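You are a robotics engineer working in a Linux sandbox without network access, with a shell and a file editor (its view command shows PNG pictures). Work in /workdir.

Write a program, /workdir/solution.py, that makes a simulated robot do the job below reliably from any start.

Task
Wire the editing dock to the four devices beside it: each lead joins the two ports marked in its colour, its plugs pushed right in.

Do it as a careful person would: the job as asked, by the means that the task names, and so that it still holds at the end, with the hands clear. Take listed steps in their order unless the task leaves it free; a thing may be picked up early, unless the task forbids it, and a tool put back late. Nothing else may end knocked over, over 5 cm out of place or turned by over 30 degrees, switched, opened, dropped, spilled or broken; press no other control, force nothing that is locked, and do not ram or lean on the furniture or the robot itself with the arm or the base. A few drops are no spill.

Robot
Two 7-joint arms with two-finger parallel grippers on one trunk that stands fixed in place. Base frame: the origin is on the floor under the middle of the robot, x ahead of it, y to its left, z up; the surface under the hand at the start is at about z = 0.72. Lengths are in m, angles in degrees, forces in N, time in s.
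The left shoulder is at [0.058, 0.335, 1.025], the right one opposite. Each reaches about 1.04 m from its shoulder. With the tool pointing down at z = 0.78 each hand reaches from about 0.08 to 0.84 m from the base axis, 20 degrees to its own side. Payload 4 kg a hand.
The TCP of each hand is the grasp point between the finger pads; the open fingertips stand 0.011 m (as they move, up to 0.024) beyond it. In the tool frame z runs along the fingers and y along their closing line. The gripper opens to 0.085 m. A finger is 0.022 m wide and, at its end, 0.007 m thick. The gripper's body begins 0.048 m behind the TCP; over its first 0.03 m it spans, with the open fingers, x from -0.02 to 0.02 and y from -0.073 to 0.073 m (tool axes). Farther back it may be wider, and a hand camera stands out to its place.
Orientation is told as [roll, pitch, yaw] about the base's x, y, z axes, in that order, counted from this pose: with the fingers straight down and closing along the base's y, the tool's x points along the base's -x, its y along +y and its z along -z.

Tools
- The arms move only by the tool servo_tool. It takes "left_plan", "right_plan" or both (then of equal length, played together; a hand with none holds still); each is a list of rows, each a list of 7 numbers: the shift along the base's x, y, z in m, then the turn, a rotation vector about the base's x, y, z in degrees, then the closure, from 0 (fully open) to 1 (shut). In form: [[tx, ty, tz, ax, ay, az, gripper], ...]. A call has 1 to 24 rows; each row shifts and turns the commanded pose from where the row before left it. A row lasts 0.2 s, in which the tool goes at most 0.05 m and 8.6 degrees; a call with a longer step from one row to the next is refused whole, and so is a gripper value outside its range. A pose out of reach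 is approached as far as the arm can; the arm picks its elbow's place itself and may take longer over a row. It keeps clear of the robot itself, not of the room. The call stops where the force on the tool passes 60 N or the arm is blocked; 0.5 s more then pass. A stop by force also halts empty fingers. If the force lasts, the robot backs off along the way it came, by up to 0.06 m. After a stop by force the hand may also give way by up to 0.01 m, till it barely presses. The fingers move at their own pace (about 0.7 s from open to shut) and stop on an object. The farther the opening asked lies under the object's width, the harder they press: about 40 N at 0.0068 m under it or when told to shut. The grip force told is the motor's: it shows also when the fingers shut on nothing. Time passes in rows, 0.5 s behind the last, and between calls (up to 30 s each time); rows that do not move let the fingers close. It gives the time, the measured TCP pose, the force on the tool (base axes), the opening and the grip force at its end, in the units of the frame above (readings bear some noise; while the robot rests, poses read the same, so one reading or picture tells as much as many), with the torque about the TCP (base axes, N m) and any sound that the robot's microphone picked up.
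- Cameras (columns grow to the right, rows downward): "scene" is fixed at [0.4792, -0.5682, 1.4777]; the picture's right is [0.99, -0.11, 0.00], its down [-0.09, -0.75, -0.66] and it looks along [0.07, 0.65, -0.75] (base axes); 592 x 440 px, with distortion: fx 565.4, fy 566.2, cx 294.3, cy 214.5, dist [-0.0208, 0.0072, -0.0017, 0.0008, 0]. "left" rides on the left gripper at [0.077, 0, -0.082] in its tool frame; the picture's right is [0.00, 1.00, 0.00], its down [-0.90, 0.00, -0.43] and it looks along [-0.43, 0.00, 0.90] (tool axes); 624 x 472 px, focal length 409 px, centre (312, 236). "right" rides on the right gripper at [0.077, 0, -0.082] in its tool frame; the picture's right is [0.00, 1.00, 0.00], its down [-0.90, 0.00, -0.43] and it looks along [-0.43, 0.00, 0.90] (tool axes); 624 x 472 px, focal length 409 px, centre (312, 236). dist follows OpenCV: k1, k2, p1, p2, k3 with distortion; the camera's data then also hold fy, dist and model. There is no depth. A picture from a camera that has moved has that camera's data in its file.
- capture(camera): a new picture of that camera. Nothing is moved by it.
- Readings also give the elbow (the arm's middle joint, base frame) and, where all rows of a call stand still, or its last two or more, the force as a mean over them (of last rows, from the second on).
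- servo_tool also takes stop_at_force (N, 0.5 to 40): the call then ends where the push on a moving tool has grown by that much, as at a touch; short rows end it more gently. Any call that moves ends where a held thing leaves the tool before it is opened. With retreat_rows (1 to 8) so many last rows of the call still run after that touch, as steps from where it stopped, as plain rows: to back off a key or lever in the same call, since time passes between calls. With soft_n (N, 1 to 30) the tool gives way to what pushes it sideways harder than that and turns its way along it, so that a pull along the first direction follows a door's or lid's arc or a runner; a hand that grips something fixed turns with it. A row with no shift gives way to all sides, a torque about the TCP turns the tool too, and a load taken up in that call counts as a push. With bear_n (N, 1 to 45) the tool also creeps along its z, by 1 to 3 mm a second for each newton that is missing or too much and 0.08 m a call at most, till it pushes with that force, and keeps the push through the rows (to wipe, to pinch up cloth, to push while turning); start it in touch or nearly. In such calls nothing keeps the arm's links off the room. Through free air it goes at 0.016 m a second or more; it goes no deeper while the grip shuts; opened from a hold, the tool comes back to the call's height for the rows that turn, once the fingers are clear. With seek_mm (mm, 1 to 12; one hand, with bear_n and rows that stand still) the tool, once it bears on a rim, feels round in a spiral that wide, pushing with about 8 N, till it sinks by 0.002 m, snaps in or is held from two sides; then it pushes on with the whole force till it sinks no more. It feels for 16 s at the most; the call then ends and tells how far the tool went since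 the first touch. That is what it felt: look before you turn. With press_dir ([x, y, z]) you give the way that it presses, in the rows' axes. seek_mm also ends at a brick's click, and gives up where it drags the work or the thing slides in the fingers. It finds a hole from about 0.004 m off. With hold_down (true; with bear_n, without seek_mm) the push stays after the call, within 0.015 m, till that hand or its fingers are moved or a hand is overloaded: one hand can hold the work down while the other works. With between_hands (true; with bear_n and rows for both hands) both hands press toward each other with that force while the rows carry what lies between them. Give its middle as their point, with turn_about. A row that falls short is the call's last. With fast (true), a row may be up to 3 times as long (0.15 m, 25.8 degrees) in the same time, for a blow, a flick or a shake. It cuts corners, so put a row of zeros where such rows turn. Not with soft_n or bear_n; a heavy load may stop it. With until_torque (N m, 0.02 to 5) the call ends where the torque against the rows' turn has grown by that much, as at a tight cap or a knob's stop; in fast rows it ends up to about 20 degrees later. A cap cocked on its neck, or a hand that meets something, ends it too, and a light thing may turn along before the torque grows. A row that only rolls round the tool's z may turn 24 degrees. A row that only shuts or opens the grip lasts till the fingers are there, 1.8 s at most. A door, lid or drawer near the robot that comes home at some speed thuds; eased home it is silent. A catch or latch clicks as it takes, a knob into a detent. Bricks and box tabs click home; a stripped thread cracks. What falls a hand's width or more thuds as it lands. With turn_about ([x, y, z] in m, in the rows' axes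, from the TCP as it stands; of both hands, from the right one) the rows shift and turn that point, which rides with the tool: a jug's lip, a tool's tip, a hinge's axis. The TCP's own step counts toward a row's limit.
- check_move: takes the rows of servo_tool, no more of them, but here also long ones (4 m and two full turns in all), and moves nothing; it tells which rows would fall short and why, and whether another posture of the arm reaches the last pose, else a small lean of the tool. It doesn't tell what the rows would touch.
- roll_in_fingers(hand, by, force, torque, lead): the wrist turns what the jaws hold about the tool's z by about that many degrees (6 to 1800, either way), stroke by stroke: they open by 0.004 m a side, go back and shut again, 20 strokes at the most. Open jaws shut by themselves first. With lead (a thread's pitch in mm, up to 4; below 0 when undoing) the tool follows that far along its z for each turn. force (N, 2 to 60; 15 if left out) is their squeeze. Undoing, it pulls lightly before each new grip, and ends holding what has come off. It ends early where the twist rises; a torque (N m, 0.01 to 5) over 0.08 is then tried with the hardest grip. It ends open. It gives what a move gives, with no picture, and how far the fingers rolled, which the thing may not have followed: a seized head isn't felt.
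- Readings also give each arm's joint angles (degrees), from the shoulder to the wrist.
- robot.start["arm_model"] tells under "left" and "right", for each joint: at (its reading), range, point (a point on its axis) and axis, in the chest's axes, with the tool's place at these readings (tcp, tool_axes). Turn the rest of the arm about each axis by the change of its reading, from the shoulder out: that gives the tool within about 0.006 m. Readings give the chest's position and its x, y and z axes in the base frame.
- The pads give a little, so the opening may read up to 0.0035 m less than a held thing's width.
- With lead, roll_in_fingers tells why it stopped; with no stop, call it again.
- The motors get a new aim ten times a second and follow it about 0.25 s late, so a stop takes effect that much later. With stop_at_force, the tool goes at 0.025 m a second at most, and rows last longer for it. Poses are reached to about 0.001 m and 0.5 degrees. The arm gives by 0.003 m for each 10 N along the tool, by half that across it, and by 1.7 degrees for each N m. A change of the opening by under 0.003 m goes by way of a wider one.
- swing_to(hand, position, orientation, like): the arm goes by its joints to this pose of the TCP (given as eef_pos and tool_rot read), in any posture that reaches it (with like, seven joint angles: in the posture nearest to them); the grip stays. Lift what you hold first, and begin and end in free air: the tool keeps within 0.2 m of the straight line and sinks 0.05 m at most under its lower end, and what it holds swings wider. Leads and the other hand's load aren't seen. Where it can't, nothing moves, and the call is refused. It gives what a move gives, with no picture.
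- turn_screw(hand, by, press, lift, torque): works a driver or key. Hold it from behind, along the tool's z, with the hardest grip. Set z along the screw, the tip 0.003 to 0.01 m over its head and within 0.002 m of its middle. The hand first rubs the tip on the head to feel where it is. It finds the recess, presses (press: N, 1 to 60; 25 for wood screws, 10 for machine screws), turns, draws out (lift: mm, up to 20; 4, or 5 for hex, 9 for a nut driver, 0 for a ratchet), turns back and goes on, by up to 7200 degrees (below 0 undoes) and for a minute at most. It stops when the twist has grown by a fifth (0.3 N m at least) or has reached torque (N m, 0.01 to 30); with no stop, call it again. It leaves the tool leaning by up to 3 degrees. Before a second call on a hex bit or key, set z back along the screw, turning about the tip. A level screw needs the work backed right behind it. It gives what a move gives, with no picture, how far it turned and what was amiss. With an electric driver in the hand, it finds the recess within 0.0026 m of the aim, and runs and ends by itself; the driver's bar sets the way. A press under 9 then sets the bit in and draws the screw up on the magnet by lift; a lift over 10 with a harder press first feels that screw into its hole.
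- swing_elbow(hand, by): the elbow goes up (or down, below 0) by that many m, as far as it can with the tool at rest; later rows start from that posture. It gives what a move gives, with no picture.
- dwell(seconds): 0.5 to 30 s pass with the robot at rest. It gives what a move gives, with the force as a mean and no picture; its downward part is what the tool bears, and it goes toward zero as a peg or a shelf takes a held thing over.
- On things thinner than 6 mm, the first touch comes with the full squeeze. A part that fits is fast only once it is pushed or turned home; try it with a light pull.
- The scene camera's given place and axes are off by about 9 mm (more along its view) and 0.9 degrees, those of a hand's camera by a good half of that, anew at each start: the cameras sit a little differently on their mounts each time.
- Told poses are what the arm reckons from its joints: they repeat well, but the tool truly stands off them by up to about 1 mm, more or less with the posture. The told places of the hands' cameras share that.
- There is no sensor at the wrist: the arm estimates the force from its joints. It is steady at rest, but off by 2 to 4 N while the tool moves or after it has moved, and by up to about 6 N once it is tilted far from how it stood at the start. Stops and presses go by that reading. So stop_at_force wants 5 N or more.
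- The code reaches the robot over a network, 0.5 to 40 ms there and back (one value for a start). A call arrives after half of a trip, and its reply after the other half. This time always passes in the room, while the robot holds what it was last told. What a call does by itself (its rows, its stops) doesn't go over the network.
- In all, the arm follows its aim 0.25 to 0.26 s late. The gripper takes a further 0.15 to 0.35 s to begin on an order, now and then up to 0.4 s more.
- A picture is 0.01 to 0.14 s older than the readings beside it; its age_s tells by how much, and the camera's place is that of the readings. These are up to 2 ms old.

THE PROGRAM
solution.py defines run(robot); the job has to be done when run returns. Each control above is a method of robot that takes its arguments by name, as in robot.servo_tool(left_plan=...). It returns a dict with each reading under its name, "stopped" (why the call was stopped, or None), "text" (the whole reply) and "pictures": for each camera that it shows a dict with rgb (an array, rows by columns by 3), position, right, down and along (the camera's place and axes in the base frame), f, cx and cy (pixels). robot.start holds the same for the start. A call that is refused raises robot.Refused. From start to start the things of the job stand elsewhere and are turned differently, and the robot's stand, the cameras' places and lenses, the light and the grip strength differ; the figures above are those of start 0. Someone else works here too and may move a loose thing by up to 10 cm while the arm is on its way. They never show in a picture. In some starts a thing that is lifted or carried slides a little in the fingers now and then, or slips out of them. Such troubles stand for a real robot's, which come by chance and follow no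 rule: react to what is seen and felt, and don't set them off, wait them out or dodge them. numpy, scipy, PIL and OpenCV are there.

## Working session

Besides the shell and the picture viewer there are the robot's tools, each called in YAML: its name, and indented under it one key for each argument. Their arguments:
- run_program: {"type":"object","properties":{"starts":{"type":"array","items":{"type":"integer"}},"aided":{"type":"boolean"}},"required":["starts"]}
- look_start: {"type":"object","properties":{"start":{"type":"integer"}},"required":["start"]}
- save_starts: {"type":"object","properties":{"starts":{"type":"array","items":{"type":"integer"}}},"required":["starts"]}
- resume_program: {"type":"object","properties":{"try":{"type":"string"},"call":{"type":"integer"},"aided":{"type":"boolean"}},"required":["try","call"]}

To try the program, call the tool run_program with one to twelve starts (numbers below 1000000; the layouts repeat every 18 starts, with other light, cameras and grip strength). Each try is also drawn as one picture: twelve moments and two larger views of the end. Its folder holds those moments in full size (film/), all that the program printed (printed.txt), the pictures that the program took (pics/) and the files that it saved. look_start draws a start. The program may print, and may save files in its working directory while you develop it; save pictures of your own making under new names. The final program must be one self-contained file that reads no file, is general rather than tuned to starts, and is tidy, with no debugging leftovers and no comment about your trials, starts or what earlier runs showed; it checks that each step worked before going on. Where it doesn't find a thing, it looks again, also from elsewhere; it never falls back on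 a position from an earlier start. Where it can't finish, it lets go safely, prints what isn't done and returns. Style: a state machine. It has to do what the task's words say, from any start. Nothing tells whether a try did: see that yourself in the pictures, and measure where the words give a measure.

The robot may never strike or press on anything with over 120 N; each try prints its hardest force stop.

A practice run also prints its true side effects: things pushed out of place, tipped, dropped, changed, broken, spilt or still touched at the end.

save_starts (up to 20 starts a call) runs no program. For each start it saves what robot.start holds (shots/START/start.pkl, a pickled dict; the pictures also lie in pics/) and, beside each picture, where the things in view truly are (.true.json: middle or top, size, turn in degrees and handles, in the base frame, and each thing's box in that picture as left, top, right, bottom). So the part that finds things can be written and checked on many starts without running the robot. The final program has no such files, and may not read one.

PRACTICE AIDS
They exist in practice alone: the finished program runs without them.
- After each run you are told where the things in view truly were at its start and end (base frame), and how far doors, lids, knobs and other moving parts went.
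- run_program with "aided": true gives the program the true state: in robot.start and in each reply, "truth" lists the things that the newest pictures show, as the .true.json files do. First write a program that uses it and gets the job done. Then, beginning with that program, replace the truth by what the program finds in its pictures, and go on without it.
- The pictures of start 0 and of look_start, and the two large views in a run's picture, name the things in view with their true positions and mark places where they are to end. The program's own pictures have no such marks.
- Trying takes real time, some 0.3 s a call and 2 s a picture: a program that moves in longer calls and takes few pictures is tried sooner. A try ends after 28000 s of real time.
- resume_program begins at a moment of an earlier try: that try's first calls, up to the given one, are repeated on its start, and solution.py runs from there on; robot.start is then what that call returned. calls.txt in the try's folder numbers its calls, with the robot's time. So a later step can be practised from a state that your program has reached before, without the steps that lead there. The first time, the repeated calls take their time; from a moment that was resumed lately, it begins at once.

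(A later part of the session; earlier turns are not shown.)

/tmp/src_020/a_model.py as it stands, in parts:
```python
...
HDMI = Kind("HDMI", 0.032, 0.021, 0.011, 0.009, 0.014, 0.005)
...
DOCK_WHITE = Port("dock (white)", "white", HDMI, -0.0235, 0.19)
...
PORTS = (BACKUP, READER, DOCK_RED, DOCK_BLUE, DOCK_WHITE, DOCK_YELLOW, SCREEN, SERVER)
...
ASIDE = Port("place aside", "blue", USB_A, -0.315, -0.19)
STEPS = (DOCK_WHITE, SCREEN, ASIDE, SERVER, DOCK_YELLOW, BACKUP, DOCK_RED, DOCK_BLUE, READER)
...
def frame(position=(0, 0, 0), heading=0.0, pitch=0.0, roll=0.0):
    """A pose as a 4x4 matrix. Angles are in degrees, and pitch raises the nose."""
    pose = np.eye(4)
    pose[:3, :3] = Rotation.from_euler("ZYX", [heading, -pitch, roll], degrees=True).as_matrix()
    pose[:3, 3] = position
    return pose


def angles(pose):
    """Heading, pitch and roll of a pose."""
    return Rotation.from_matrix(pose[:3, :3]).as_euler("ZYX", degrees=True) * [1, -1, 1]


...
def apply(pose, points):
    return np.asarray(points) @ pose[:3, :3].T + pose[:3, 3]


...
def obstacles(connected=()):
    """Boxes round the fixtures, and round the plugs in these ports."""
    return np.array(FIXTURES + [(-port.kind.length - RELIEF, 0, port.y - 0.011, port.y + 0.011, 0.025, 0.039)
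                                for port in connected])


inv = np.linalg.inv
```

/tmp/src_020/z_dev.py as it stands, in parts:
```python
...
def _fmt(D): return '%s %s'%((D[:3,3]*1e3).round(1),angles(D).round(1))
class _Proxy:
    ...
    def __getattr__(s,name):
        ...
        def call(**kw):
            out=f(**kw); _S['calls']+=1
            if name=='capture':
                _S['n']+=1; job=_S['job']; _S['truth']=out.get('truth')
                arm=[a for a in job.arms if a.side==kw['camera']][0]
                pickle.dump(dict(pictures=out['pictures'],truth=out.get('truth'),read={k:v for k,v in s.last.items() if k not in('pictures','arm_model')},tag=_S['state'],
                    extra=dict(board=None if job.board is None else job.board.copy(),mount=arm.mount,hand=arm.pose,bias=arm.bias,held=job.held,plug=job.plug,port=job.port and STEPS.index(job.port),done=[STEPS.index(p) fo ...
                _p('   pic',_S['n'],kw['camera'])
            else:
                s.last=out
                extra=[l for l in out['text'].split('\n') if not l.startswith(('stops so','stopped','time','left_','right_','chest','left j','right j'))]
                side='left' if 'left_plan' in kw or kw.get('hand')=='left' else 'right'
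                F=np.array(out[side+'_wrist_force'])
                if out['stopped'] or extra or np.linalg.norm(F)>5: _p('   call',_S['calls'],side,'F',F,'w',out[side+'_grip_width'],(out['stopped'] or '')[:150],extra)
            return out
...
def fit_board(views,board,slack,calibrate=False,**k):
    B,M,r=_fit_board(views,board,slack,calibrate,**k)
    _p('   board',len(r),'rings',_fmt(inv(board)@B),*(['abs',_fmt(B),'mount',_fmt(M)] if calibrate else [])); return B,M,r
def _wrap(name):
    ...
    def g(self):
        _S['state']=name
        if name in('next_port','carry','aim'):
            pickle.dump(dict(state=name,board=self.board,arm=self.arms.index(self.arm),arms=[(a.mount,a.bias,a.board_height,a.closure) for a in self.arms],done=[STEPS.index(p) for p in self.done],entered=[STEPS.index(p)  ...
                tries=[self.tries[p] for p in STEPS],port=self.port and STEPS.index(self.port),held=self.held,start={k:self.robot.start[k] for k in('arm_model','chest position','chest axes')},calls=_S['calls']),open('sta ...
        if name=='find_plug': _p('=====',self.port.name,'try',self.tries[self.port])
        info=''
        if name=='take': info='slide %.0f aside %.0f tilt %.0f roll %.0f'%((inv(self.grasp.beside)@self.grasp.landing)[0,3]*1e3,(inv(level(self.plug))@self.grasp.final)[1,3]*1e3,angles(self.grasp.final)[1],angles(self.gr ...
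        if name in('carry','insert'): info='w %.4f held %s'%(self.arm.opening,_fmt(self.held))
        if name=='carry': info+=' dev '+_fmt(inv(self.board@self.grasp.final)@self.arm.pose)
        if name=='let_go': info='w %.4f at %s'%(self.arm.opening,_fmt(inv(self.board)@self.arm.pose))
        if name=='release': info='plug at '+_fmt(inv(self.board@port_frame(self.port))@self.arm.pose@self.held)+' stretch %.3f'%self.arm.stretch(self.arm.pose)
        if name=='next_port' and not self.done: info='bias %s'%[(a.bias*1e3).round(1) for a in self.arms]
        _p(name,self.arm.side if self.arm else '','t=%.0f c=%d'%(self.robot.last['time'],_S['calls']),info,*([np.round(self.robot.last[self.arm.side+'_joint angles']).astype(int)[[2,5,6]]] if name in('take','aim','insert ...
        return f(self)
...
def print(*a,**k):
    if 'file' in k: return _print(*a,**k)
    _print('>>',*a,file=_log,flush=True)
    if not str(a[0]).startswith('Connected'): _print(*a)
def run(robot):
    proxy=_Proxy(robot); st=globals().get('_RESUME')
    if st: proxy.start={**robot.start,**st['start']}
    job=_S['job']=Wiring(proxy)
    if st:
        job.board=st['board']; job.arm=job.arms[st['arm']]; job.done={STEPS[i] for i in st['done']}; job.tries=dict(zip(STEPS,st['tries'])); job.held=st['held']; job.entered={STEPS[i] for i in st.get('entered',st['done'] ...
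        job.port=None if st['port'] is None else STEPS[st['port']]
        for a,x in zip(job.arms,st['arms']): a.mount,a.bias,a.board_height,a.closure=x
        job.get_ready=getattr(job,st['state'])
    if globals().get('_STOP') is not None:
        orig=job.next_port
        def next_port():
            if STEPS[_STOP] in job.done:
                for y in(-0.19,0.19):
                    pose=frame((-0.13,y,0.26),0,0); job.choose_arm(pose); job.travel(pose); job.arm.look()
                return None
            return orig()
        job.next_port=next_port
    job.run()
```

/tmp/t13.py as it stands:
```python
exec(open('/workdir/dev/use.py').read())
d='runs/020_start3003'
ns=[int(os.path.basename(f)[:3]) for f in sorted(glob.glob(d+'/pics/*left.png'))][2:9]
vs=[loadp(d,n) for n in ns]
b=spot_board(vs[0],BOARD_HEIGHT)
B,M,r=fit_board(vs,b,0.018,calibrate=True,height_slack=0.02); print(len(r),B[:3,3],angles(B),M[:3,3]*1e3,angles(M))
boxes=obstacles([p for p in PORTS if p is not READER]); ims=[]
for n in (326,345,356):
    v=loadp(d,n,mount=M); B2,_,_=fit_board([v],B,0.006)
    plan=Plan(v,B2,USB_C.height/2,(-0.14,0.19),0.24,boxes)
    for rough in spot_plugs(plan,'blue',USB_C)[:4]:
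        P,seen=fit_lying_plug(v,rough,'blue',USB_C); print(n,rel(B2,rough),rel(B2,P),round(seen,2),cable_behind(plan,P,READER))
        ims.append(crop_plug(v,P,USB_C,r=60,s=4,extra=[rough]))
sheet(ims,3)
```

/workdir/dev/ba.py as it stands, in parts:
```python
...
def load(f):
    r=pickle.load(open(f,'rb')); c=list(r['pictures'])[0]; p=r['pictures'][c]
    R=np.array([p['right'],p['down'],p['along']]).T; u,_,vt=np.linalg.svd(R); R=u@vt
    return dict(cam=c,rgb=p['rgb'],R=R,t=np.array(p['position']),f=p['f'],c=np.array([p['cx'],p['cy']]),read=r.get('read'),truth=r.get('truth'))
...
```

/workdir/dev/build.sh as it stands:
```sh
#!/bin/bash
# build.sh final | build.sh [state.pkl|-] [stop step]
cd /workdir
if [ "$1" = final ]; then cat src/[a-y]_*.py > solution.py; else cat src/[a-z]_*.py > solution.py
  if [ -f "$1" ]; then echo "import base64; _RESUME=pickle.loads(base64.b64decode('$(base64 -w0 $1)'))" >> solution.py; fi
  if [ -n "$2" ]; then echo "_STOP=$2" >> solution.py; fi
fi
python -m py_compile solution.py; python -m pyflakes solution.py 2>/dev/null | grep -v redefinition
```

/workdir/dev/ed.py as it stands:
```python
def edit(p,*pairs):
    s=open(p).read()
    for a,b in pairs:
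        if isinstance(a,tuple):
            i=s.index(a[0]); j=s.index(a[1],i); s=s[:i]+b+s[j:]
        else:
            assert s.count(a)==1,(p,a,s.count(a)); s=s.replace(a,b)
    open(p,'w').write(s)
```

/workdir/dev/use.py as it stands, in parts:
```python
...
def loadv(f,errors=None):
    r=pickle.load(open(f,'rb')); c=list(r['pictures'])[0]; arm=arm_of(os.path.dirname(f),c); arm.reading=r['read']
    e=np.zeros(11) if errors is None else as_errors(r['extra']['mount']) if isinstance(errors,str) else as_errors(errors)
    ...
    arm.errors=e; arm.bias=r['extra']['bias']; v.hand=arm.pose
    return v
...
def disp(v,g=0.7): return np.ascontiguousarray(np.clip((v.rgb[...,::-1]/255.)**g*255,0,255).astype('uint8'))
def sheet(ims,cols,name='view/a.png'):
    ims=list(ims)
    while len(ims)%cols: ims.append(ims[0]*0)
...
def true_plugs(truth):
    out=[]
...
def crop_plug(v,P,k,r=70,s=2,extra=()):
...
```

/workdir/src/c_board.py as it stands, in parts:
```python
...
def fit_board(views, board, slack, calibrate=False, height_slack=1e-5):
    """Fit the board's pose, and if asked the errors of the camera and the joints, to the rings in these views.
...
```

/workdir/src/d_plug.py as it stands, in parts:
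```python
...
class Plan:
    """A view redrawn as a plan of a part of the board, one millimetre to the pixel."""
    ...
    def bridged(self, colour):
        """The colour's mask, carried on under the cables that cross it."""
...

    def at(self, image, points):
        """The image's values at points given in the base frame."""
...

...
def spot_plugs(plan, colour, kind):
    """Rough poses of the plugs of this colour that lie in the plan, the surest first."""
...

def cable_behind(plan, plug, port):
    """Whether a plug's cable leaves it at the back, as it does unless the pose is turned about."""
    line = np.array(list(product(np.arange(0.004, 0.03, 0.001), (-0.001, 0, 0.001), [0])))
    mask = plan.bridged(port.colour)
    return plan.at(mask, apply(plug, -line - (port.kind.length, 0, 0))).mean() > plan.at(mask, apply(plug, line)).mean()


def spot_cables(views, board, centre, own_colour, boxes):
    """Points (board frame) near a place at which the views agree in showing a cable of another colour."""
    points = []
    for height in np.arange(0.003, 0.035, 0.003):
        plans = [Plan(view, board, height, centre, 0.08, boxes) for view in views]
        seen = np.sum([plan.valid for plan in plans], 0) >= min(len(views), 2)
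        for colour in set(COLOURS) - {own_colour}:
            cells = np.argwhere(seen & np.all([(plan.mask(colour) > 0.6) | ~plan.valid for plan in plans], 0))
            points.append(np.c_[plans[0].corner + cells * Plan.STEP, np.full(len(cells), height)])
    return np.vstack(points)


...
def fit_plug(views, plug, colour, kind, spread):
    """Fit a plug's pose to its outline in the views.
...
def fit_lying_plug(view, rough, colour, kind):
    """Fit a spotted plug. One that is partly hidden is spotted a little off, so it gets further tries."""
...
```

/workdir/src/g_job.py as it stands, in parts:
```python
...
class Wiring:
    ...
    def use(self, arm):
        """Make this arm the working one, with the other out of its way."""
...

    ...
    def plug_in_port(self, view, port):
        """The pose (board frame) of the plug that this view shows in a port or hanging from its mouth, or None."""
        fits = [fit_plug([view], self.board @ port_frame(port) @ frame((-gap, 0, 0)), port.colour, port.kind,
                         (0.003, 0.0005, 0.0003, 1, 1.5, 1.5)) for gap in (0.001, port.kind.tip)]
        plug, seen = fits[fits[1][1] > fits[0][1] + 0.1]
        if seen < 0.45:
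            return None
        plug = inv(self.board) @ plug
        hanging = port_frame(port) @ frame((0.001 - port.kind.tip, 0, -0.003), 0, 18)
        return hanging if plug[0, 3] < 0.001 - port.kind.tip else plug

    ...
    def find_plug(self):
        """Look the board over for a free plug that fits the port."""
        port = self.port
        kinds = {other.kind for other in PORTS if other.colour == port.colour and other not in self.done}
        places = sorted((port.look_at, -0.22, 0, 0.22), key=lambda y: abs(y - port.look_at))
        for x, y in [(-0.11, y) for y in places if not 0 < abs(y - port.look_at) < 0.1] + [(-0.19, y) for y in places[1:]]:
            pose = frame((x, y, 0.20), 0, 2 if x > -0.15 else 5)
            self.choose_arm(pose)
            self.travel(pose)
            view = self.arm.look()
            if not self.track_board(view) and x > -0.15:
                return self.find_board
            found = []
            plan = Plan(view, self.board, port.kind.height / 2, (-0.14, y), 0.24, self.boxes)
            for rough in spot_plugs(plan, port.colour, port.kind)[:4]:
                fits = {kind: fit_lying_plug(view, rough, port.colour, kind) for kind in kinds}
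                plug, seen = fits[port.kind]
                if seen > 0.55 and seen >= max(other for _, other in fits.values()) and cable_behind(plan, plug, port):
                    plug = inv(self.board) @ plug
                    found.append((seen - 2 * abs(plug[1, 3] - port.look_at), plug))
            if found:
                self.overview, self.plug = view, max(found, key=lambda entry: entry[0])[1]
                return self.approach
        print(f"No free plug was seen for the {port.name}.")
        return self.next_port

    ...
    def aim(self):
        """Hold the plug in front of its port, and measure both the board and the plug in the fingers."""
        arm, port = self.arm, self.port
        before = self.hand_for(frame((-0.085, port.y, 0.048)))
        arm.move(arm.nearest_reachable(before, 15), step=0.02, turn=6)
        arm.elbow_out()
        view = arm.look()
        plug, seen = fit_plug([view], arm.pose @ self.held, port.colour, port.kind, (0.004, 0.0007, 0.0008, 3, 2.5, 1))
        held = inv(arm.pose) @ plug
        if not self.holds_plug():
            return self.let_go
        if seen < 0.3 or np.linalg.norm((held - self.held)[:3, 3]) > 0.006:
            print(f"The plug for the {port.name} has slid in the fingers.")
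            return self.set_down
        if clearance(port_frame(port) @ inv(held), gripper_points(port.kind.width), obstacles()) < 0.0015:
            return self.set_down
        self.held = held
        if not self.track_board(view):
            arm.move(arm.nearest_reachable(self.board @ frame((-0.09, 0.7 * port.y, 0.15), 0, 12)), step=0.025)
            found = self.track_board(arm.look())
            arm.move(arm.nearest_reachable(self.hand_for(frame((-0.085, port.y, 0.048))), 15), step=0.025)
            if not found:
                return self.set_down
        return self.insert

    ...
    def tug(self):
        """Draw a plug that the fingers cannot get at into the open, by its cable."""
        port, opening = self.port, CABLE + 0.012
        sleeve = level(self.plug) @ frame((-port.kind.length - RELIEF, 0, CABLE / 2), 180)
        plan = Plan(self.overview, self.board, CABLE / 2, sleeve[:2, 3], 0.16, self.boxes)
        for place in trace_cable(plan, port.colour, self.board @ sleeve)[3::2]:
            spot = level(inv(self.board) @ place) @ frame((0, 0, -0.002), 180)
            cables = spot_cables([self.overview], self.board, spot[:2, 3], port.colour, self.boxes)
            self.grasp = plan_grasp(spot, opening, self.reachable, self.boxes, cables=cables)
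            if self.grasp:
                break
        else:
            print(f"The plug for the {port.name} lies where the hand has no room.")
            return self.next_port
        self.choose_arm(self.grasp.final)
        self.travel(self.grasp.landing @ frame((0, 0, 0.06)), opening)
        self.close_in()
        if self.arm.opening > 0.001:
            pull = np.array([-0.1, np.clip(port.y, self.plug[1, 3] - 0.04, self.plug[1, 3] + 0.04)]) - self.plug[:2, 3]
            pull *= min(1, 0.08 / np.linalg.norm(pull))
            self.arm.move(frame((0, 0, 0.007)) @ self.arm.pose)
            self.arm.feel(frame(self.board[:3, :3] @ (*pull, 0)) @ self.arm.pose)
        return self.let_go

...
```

```bash
cd /workdir && grep -h -A2 "^aim" runs/019_*/log.txt | grep "fit " | awk '{print $2,$3,$6}' | sort | awk '{k=$1" "$2; if(!(k in lo)){lo[k]=$3}; hi[k]=$3; n[k]++} END{for(k in lo) print k,n[k],lo[k],hi[k]}'
cat > /tmp/t15.py <<'E'
exec(open('/workdir/dev/use.py').read())
from multiprocessing import Pool
def one(f):
    r=pickle.load(open(f,'rb'))
    if r['tag']!='find_plug' or not r['truth']: return None
    v=loadv(f,'own'); x=v.extra; port=STEPS[x['port']]; done={STEPS[i] for i in x['done']}; B=x['board']
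    B,_,_=fit_board([v],B,0.006); y=apply(inv(B),v.hand[:3,3])[1]
    kinds={o.kind for o in PORTS if o.colour==port.colour and o not in done}
    plan=Plan(v,B,port.kind.height/2,(-0.14,y),0.24,obstacles(done-{ASIDE}))
    T=[P for c,k,P,_ in true_plugs(v.truth) if c==port.colour and k==port.kind]; out=[]
    for rough in spot_plugs(plan,port.colour,port.kind)[:4]:
        fits={k:fit_lying_plug(v,rough,port.colour,k) for k in kinds}; plug,seen=fits[port.kind]
        if seen>0.55 and seen>=max(o for _,o in fits.values()):
            D=min((inv(P)@plug for P in T),key=lambda D:np.linalg.norm(D[:3,3]),default=frame((1,0,0)))
            out.append((round(seen,2),bool(cable_behind(plan,plug,port)),round(np.linalg.norm(D[:2,3])*1e3,1),round(angles(D)[0])))
    bad=not out or any(not o[1] or o[2]>4 or abs(o[3])>6 or o[0]<0.7 for o in out)
    return (f,port.name,out) if bad else ''
fs=sorted(glob.glob('runs/019_*/cap*.pkl')+glob.glob('runs/017_*/cap*.pkl')); n=0
with Pool(2) as p:
    for o in p.imap(one,fs,8):
        n+=o is not None
        if o: print(*o,flush=True)
print(n)
E
OMP_NUM_THREADS=1 python /tmp/t15.py; sed -i 's/mount=M/errors=M/; s/,M\[:3,3\]\*1e3,angles(M)//' /tmp/t13.py; python /tmp/t13.py
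```

```text
yellow RJ45 24 0.59 0.98
red USB-A 12 0.64 1.00
white HDMI 24 0.52 0.89
red USB-C 13 0.57 0.85
blue USB-A 12 0.65 0.96
blue USB-C 12 0.51 0.96
runs/017_start26/cap_052.pkl dock (blue) [(0.98, True, np.float64(1.3), 0), (0.62, False, np.float64(37.8), -179)]
runs/017_start28/cap_022.pkl preview screen [(0.95, True, np.float64(4.6), 1)]
runs/017_start28/cap_053.pkl dock (blue) [(0.95, True, np.float64(4.2), 0), (0.62, False, np.float64(35.0), 180)]
runs/017_start29/cap_062.pkl dock (blue) [(0.98, True, np.float64(1.4), 0), (0.6, False, np.float64(38.5), -179)]
runs/017_start29/cap_067.pkl card reader [(0.96, True, np.float64(17.6), 68)]
runs/017_start29/cap_070.pkl card reader [(0.98, True, np.float64(29.9), 180)]
runs/017_start29/cap_073.pkl card reader [(0.98, True, np.float64(30.5), 179)]
runs/017_start29/cap_076.pkl card reader [(0.98, True, np.float64(30.5), 180)]
runs/017_start29/cap_079.pkl card reader [(0.98, True, np.float64(30.7), -180)]
runs/017_start29/cap_087.pkl card reader [(0.96, True, np.float64(29.9), -180)]
runs/017_start29/cap_096.pkl dock (red) []
runs/017_start29/cap_097.pkl dock (red) []
runs/017_start29/cap_098.pkl dock (red) []
runs/017_start29/cap_099.pkl dock (red) []
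runs/017_start29/cap_100.pkl dock (red) []
runs/017_start29/cap_101.pkl dock (red) []
runs/017_start29/cap_103.pkl dock (red) []
runs/017_start29/cap_104.pkl dock (red) []
runs/017_start29/cap_105.pkl dock (red) []
runs/017_start29/cap_106.pkl dock (red) []
runs/017_start29/cap_107.pkl dock (red) []
runs/017_start29/cap_108.pkl dock (red) []
runs/017_start29/cap_110.pkl dock (red) []
runs/017_start29/cap_111.pkl dock (red) []
runs/017_start29/cap_112.pkl dock (red) []
runs/017_start29/cap_113.pkl dock (red) []
runs/017_start29/cap_114.pkl dock (red) []
runs/017_start29/cap_115.pkl dock (red) []
runs/017_start29/cap_117.pkl dock (red) []
runs/017_start29/cap_118.pkl dock (red) []
runs/017_start29/cap_119.pkl dock (red) []
runs/017_start29/cap_120.pkl dock (red) []
runs/017_start29/cap_121.pkl dock (red) []
runs/017_start29/cap_122.pkl dock (red) []
runs/017_start29/cap_124.pkl dock (red) []
runs/017_start29/cap_125.pkl dock (red) []
runs/017_start29/cap_126.pkl dock (red) []
runs/017_start29/cap_127.pkl dock (red) []
runs/017_start29/cap_128.pkl dock (red) []
runs/017_start29/cap_129.pkl dock (red) []
runs/017_start29/cap_131.pkl dock (red) []
runs/017_start29/cap_132.pkl dock (red) []
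runs/017_start29/cap_133.pkl dock (red) []
runs/017_start29/cap_134.pkl dock (red) []
runs/017_start29/cap_135.pkl dock (red) []
runs/017_start29/cap_136.pkl dock (red) []
runs/017_start29/cap_138.pkl dock (red) []
runs/017_start29/cap_139.pkl dock (red) []
runs/017_start29/cap_140.pkl dock (red) []
runs/017_start29/cap_141.pkl dock (red) []
runs/017_start29/cap_142.pkl dock (red) []
runs/017_start29/cap_143.pkl dock (red) []
runs/017_start30/cap_022.pkl preview screen [(0.98, True, np.float64(2.7), 1), (0.57, False, np.float64(64.1), -14)]
runs/017_start31/cap_051.pkl dock (blue) [(0.94, True, np.float64(1.0), 0), (0.65, False, np.float64(38.4), 179)]
runs/019_start1010/cap_053.pkl dock (blue) [(0.98, True, np.float64(0.9), 0), (0.63, False, np.float64(38.7), 178)]
runs/019_start1011/cap_059.pkl card reader []
runs/019_start1011/cap_060.pkl card reader []
runs/019_start1025/cap_052.pkl dock (blue) [(0.98, True, np.float64(2.0), 0), (0.56, False, np.float64(37.8), 179)]
runs/019_start1999/cap_046.pkl dock (blue) [(1.0, True, np.float64(1.6), 0), (0.6, False, np.float64(40.3), 180)]
runs/019_start2004/cap_021.pkl preview screen [(0.9, True, np.float64(0.7), 1), (0.7, False, np.float64(71.2), -22)]
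runs/019_start2009/cap_022.pkl preview screen [(0.9, True, np.float64(0.4), 0), (0.57, True, np.float64(71.6), -24)]
runs/019_start2010/cap_060.pkl dock (blue) [(0.98, True, np.float64(3.0), 0), (0.6, False, np.float64(36.6), -180)]
247
37 [0.7274 0.0479 0.7294] [-5.2711 -0.      0.    ]
326 [-65.1 290.9   4.5] [45. -0.  0.] [-65.8 289.1   4.2] [43.2 -0.6  0.1] 0.74 True
345 [-38.9 312.5   4.5] [37.5 -0.   0. ] [-41.  311.    4.3] [37.1 -0.1  0.2] 0.83 True
356 [-38.9 312.5   4.5] [37.5 -0.   0. ] [-41.  311.3   4.2] [39.  -0.5 -0. ] 0.85 True
```

```bash
cd /workdir && cat > /tmp/t16.py <<'E'
exec(open('/workdir/dev/use.py').read())
ims=[]
for f in ('019_start1011/cap_059','019_start1011/cap_060','019_start1011/cap_061','017_start29/cap_070','017_start29/cap_096','017_start29/cap_099'):
    v=loadv('runs/'+f+'.pkl','own'); im=cv2.resize(disp(v),(468,354),interpolation=cv2.INTER_AREA); cv2.putText(im,f,(10,25),0,0.6,(0,255,255),2); ims.append(im)
    print(f,[(t['name'],t['centre'],t['yaw'],t['tilt']) for t in v.truth if t['name'] in('blue plug','red plug')])
sheet(ims,3)
E
python /tmp/t16.py
```

```text
019_start1011/cap_059 [('red plug', [0.698, 0.108, 0.763], -87.0, 90), ('red plug', [0.689, 0.312, 0.763], -87.0, 91), ('blue plug', [0.7, 0.06, 0.762], -87.0, 94), ('blue plug', [0.624, 0.313, 0.735], -48.0, 90)]
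019_start1011/cap_060 [('red plug', [0.698, 0.108, 0.763], -87.0, 90), ('red plug', [0.689, 0.312, 0.763], -87.0, 91), ('blue plug', [0.7, 0.06, 0.762], -87.0, 94), ('blue plug', [0.624, 0.313, 0.735], -48.0, 90)]
019_start1011/cap_061 [('red plug', [0.698, 0.108, 0.763], -87.0, 90), ('red plug', [0.689, 0.312, 0.763], -87.0, 91), ('blue plug', [0.7, 0.06, 0.762], -87.0, 94), ('blue plug', [0.624, 0.313, 0.735], -48.0, 90)]
017_start29/cap_070 [('red plug', [0.689, 0.023, 0.763], -90.0, 90), ('red plug', [0.689, 0.228, 0.763], -90.0, 91), ('blue plug', [0.689, -0.024, 0.762], -90.0, 91), ('blue plug', [0.544, 0.097, 0.739], -155.0, 90)]
017_start29/cap_096 [('red plug', [0.464, 0.19, 0.503], 128.0, 27), ('red plug', [0.688, 0.225, 0.763], -82.0, 91), ('blue plug', [0.689, -0.024, 0.763], -90.0, 90), ('blue plug', [0.689, 0.12, 0.763], 93.0, 91)]
017_start29/cap_099 [('red plug', [0.464, 0.19, 0.503], 128.0, 27), ('red plug', [0.688, 0.225, 0.763], -82.0, 91), ('blue plug', [0.689, -0.024, 0.763], -90.0, 90), ('blue plug', [0.689, 0.12, 0.763], 93.0, 91)]
```

View /workdir/view/a.png

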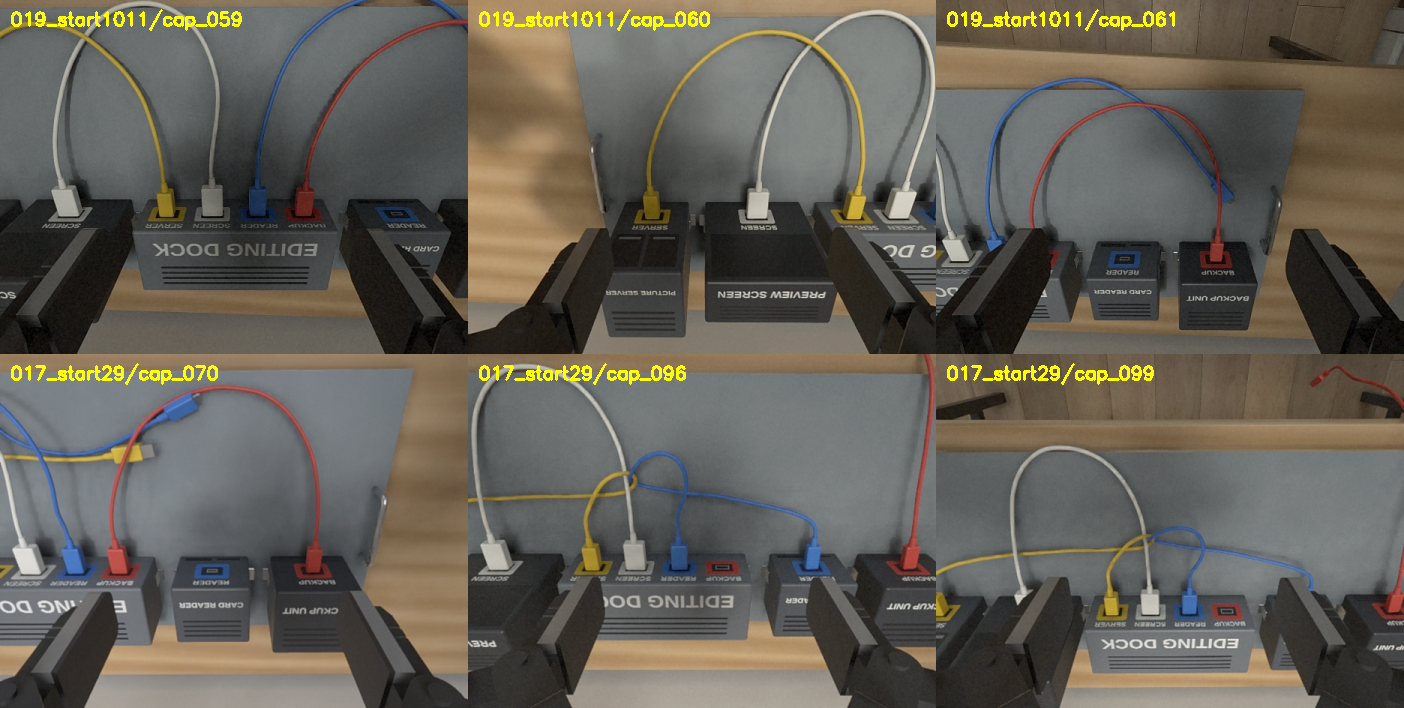

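```bash
cd /workdir && cat > /tmp/e2.py <<'E'
exec(open('/workdir/dev/ed.py').read())
edit('src/g_job.py',
('''        if seen < 0.45:
            return self.tug if self.tries[port] % 3 == 0 else self.next_port
''','''        plan = Plan(views[0], self.board, port.kind.height / 2, self.plug[:2, 3], 0.08, self.boxes)
        if seen < 0.45 or turned_about(plan, plug, port):
            return self.tug if self.tries[port] % 3 == 0 else self.next_port
'''),
('and cable_behind(plan, plug, port):','and not turned_about(plan, plug, port):'),
('''        plug, seen = fit_plug([view], arm.pose @ self.held, port.colour, port.kind, (0.004, 0.0007, 0.0008, 3, 2.5, 1))
''','''        plug, seen = fit_held_plug(view, arm.pose @ self.held, port.colour, port.kind)
'''),
('''            pull = np.array([-0.1, np.clip(port.y, self.plug[1, 3] - 0.04, self.plug[1, 3] + 0.04)]) - self.plug[:2, 3]
            pull *= min(1, 0.08 / np.linalg.norm(pull))
''','''            pull = np.array([-0.075, np.clip(port.y, self.plug[1, 3] - 0.05, self.plug[1, 3] + 0.05)]) - self.plug[:2, 3]
            pull *= min(1, 0.08 / np.linalg.norm(pull))
'''))
edit('src/d_plug.py',
(('def cable_behind','def spot_cables'),'''def turned_about(plan, plug, port):
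    """Whether a plug's pose is back to front: the plan shows more of its cable before it than behind it."""
    line = np.array(list(product(np.arange(0.004, 0.03, 0.001), (-0.001, 0, 0.001), [0])))
    mask = plan.bridged(port.colour)
    behind, before = (plan.at(mask, apply(plug, points)).mean() for points in (-line - (port.kind.length, 0, 0), line))
    return before > max(behind, 0.25)


'''))
open('src/d_plug.py','a').write('''

def fit_held_plug(view, plug, colour, kind):
    """Fit a plug between the fingers: where the grasp put it or, if it clearly is not there, farther off."""
    near = fit_plug([view], plug, colour, kind, (0.004, 0.0007, 0.0008, 3, 2.5, 1))
    if near[1] > 0.5:
        return near
    far = fit_plug([view], plug, colour, kind, (0.006, 0.002, 0.002, 3, 8, 2))
    return far if far[1] > near[1] + 0.2 else near
''')
edit('src/z_dev.py',
("mount=arm.mount,","mount=arm.errors,"),
("'mount',_fmt(M)]","'mount',(M[:3]*1e3).round(1),np.degrees(M[3:]).round(2)]"),
("arms=[(a.mount,","arms=[(a.errors,"),
("a.mount,a.bias,a.board_height,a.closure=x","a.errors,a.bias,a.board_height,a.closure=x"))
E
python /tmp/e2.py; sed -i 's/bool(cable_behind(plan,plug,port))/not turned_about(plan,plug,port)/' /tmp/t15.py; OMP_NUM_THREADS=1 python /tmp/t15.py | grep -v "017_start29"
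cat > /tmp/t17.py <<'E'
exec(open('/workdir/dev/use.py').read())
# how the direction check does on the close views, with the true pose and with it turned about
n=0; bad=0; caught=0
for d in sorted(glob.glob('runs/019_*')):
    prev=None
    for f in sorted(glob.glob(d+'/cap*.pkl')):
        r=pickle.load(open(f,'rb')); first=r['tag']=='approach' and prev!='approach'; prev=r['tag']
        if not first: continue
        v=loadv(f,'own'); x=v.extra; port=STEPS[x['port']]; done={STEPS[i] for i in x['done']}; B=x['board']; P=B@x['plug']
        plan=Plan(v,B,port.kind.height/2,x['plug'][:2,3],0.08,obstacles(done-{ASIDE}))
        n+=1; t=turned_about(plan,P,port); bad+=t; caught+=turned_about(plan,P@frame((-port.kind.length,0,0),180),port)
        if t: print(f,port.name)
print(n,bad,caught)
E
python /tmp/t17.py
```

```text
runs/017_start26/cap_052.pkl dock (blue) [(0.98, True, np.float64(1.3), 0), (0.62, False, np.float64(37.8), -179)]
runs/017_start28/cap_022.pkl preview screen [(0.95, True, np.float64(4.6), 1)]
runs/017_start28/cap_053.pkl dock (blue) [(0.95, True, np.float64(4.2), 0), (0.62, False, np.float64(35.0), 180)]
runs/017_start30/cap_022.pkl preview screen [(0.98, True, np.float64(2.7), 1), (0.57, True, np.float64(64.1), -14)]
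runs/017_start31/cap_051.pkl dock (blue) [(0.94, True, np.float64(1.0), 0), (0.65, False, np.float64(38.4), 179)]
runs/019_start1010/cap_053.pkl dock (blue) [(0.98, True, np.float64(0.9), 0), (0.63, False, np.float64(38.7), 178)]
runs/019_start1011/cap_059.pkl card reader []
runs/019_start1011/cap_060.pkl card reader []
runs/019_start1025/cap_052.pkl dock (blue) [(0.98, True, np.float64(2.0), 0), (0.56, False, np.float64(37.8), 179)]
runs/019_start1999/cap_046.pkl dock (blue) [(1.0, True, np.float64(1.6), 0), (0.6, False, np.float64(40.3), 180)]
runs/019_start2004/cap_021.pkl preview screen [(0.9, True, np.float64(0.7), 1), (0.7, True, np.float64(71.2), -22)]
runs/019_start2009/cap_022.pkl preview screen [(0.9, True, np.float64(0.4), 0), (0.57, True, np.float64(71.6), -24)]
runs/019_start2010/cap_060.pkl dock (blue) [(0.98, True, np.float64(3.0), 0), (0.6, False, np.float64(36.6), -180)]
247
109 0 107
```

```bash
cd /workdir && cat > /tmp/e3.py <<'E'
exec(open('/workdir/dev/ed.py').read())
edit('src/g_job.py',
('turned_about(plan, plug, port):\n            return self.tug','cable_behind(plan, plug, port) < -0.2:\n            return self.tug'),
('''                if seen > 0.55 and seen >= max(other for _, other in fits.values()) and not turned_about(plan, plug, port):
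''','''                if seen >= max(0.55, *(other for _, other in fits.values())) and cable_behind(plan, plug, port) > 0.15:
'''))
edit('src/d_plug.py',
(('def turned_about','def spot_cables'),'''def cable_behind(plan, plug, port):
    """How much more cable shows behind a plug than before it, from 1 down to -1 for a pose that is back to front."""
    line = np.array(list(product(np.arange(0.004, 0.03, 0.001), (-0.001, 0, 0.001), [0])))
    mask = plan.bridged(port.colour)
    return plan.at(mask, apply(plug, -line - (port.kind.length, 0, 0))).mean() - plan.at(mask, apply(plug, line)).mean()


'''))
E
python /tmp/e3.py; sed -i 's/not turned_about(plan,plug,port)/round(float(cable_behind(plan,plug,port)),2)/; s/not o\[1\]/o[1]<0.5/' /tmp/t15.py; OMP_NUM_THREADS=1 python /tmp/t15.py | grep -v "017_start29" | sed 's/np.float64//g'
cat > /tmp/t18.py <<'E'
exec(open('/workdir/dev/use.py').read())
ims=[]
for f in ('019_start2004/cap_021','019_start2009/cap_022','017_start30/cap_022'):
    v=loadv('runs/'+f+'.pkl','own'); B=v.extra['board']; plan=Plan(v,B,0.0055,(-0.14,-0.19),0.24,obstacles([DOCK_WHITE]))
    for rough in spot_plugs(plan,'white',HDMI)[:2]:
        P,s=fit_lying_plug(v,rough,'white',HDMI); ims.append(crop_plug(v,P,HDMI,r=80,s=2))
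sheet(ims,4)
E
python /tmp/t18.py
```

```text
runs/017_start26/cap_052.pkl dock (blue) [(0.98, 0.99, (1.3), 0), (0.62, -0.73, (37.8), -179)]
runs/017_start28/cap_022.pkl preview screen [(0.95, 0.87, (4.6), 1)]
runs/017_start28/cap_053.pkl dock (blue) [(0.95, 1.0, (4.2), 0), (0.62, -0.72, (35.0), 180)]
runs/017_start30/cap_022.pkl preview screen [(0.98, 0.69, (2.7), 1), (0.57, -0.19, (64.1), -14)]
runs/017_start31/cap_051.pkl dock (blue) [(0.94, 1.0, (1.0), 0), (0.65, -0.73, (38.4), 179)]
runs/019_start1010/cap_022.pkl preview screen [(0.92, 0.48, (0.7), 0)]
runs/019_start1010/cap_053.pkl dock (blue) [(0.98, 0.98, (0.9), 0), (0.63, -0.51, (38.7), 178)]
runs/019_start1011/cap_059.pkl card reader []
runs/019_start1011/cap_060.pkl card reader []
runs/019_start1025/cap_021.pkl preview screen [(0.93, 0.41, (1.7), 0)]
runs/019_start1025/cap_052.pkl dock (blue) [(0.98, 0.99, (2.0), 0), (0.56, -0.61, (37.8), 179)]
runs/019_start1999/cap_046.pkl dock (blue) [(1.0, 1.0, (1.6), 0), (0.6, -0.73, (40.3), 180)]
runs/019_start2004/cap_021.pkl preview screen [(0.9, 0.63, (0.7), 1), (0.7, 0.0, (71.2), -22)]
runs/019_start2009/cap_022.pkl preview screen [(0.9, 0.58, (0.4), 0), (0.57, 0.0, (71.6), -24)]
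runs/019_start2010/cap_060.pkl dock (blue) [(0.98, 0.99, (3.0), 0), (0.6, -0.72, (36.6), -180)]
247
```

View /workdir/view/a.png

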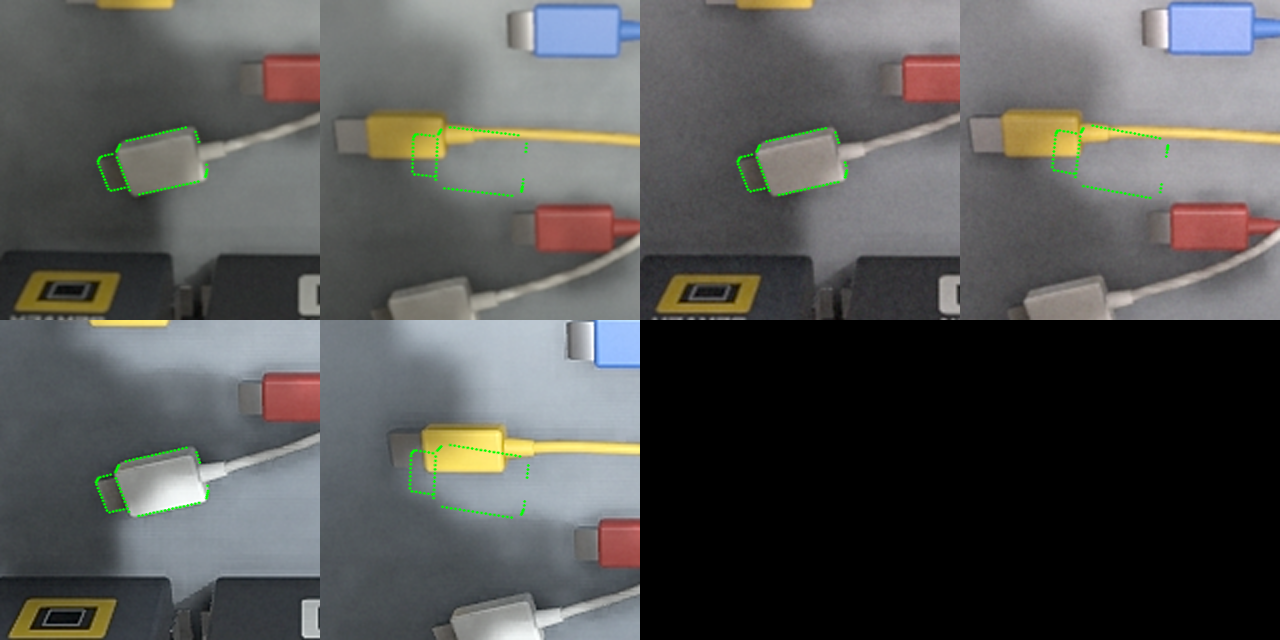

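```bash
cd /workdir && bash dev/build.sh; tail -1 solution.py
```

```text
    job.run()
```

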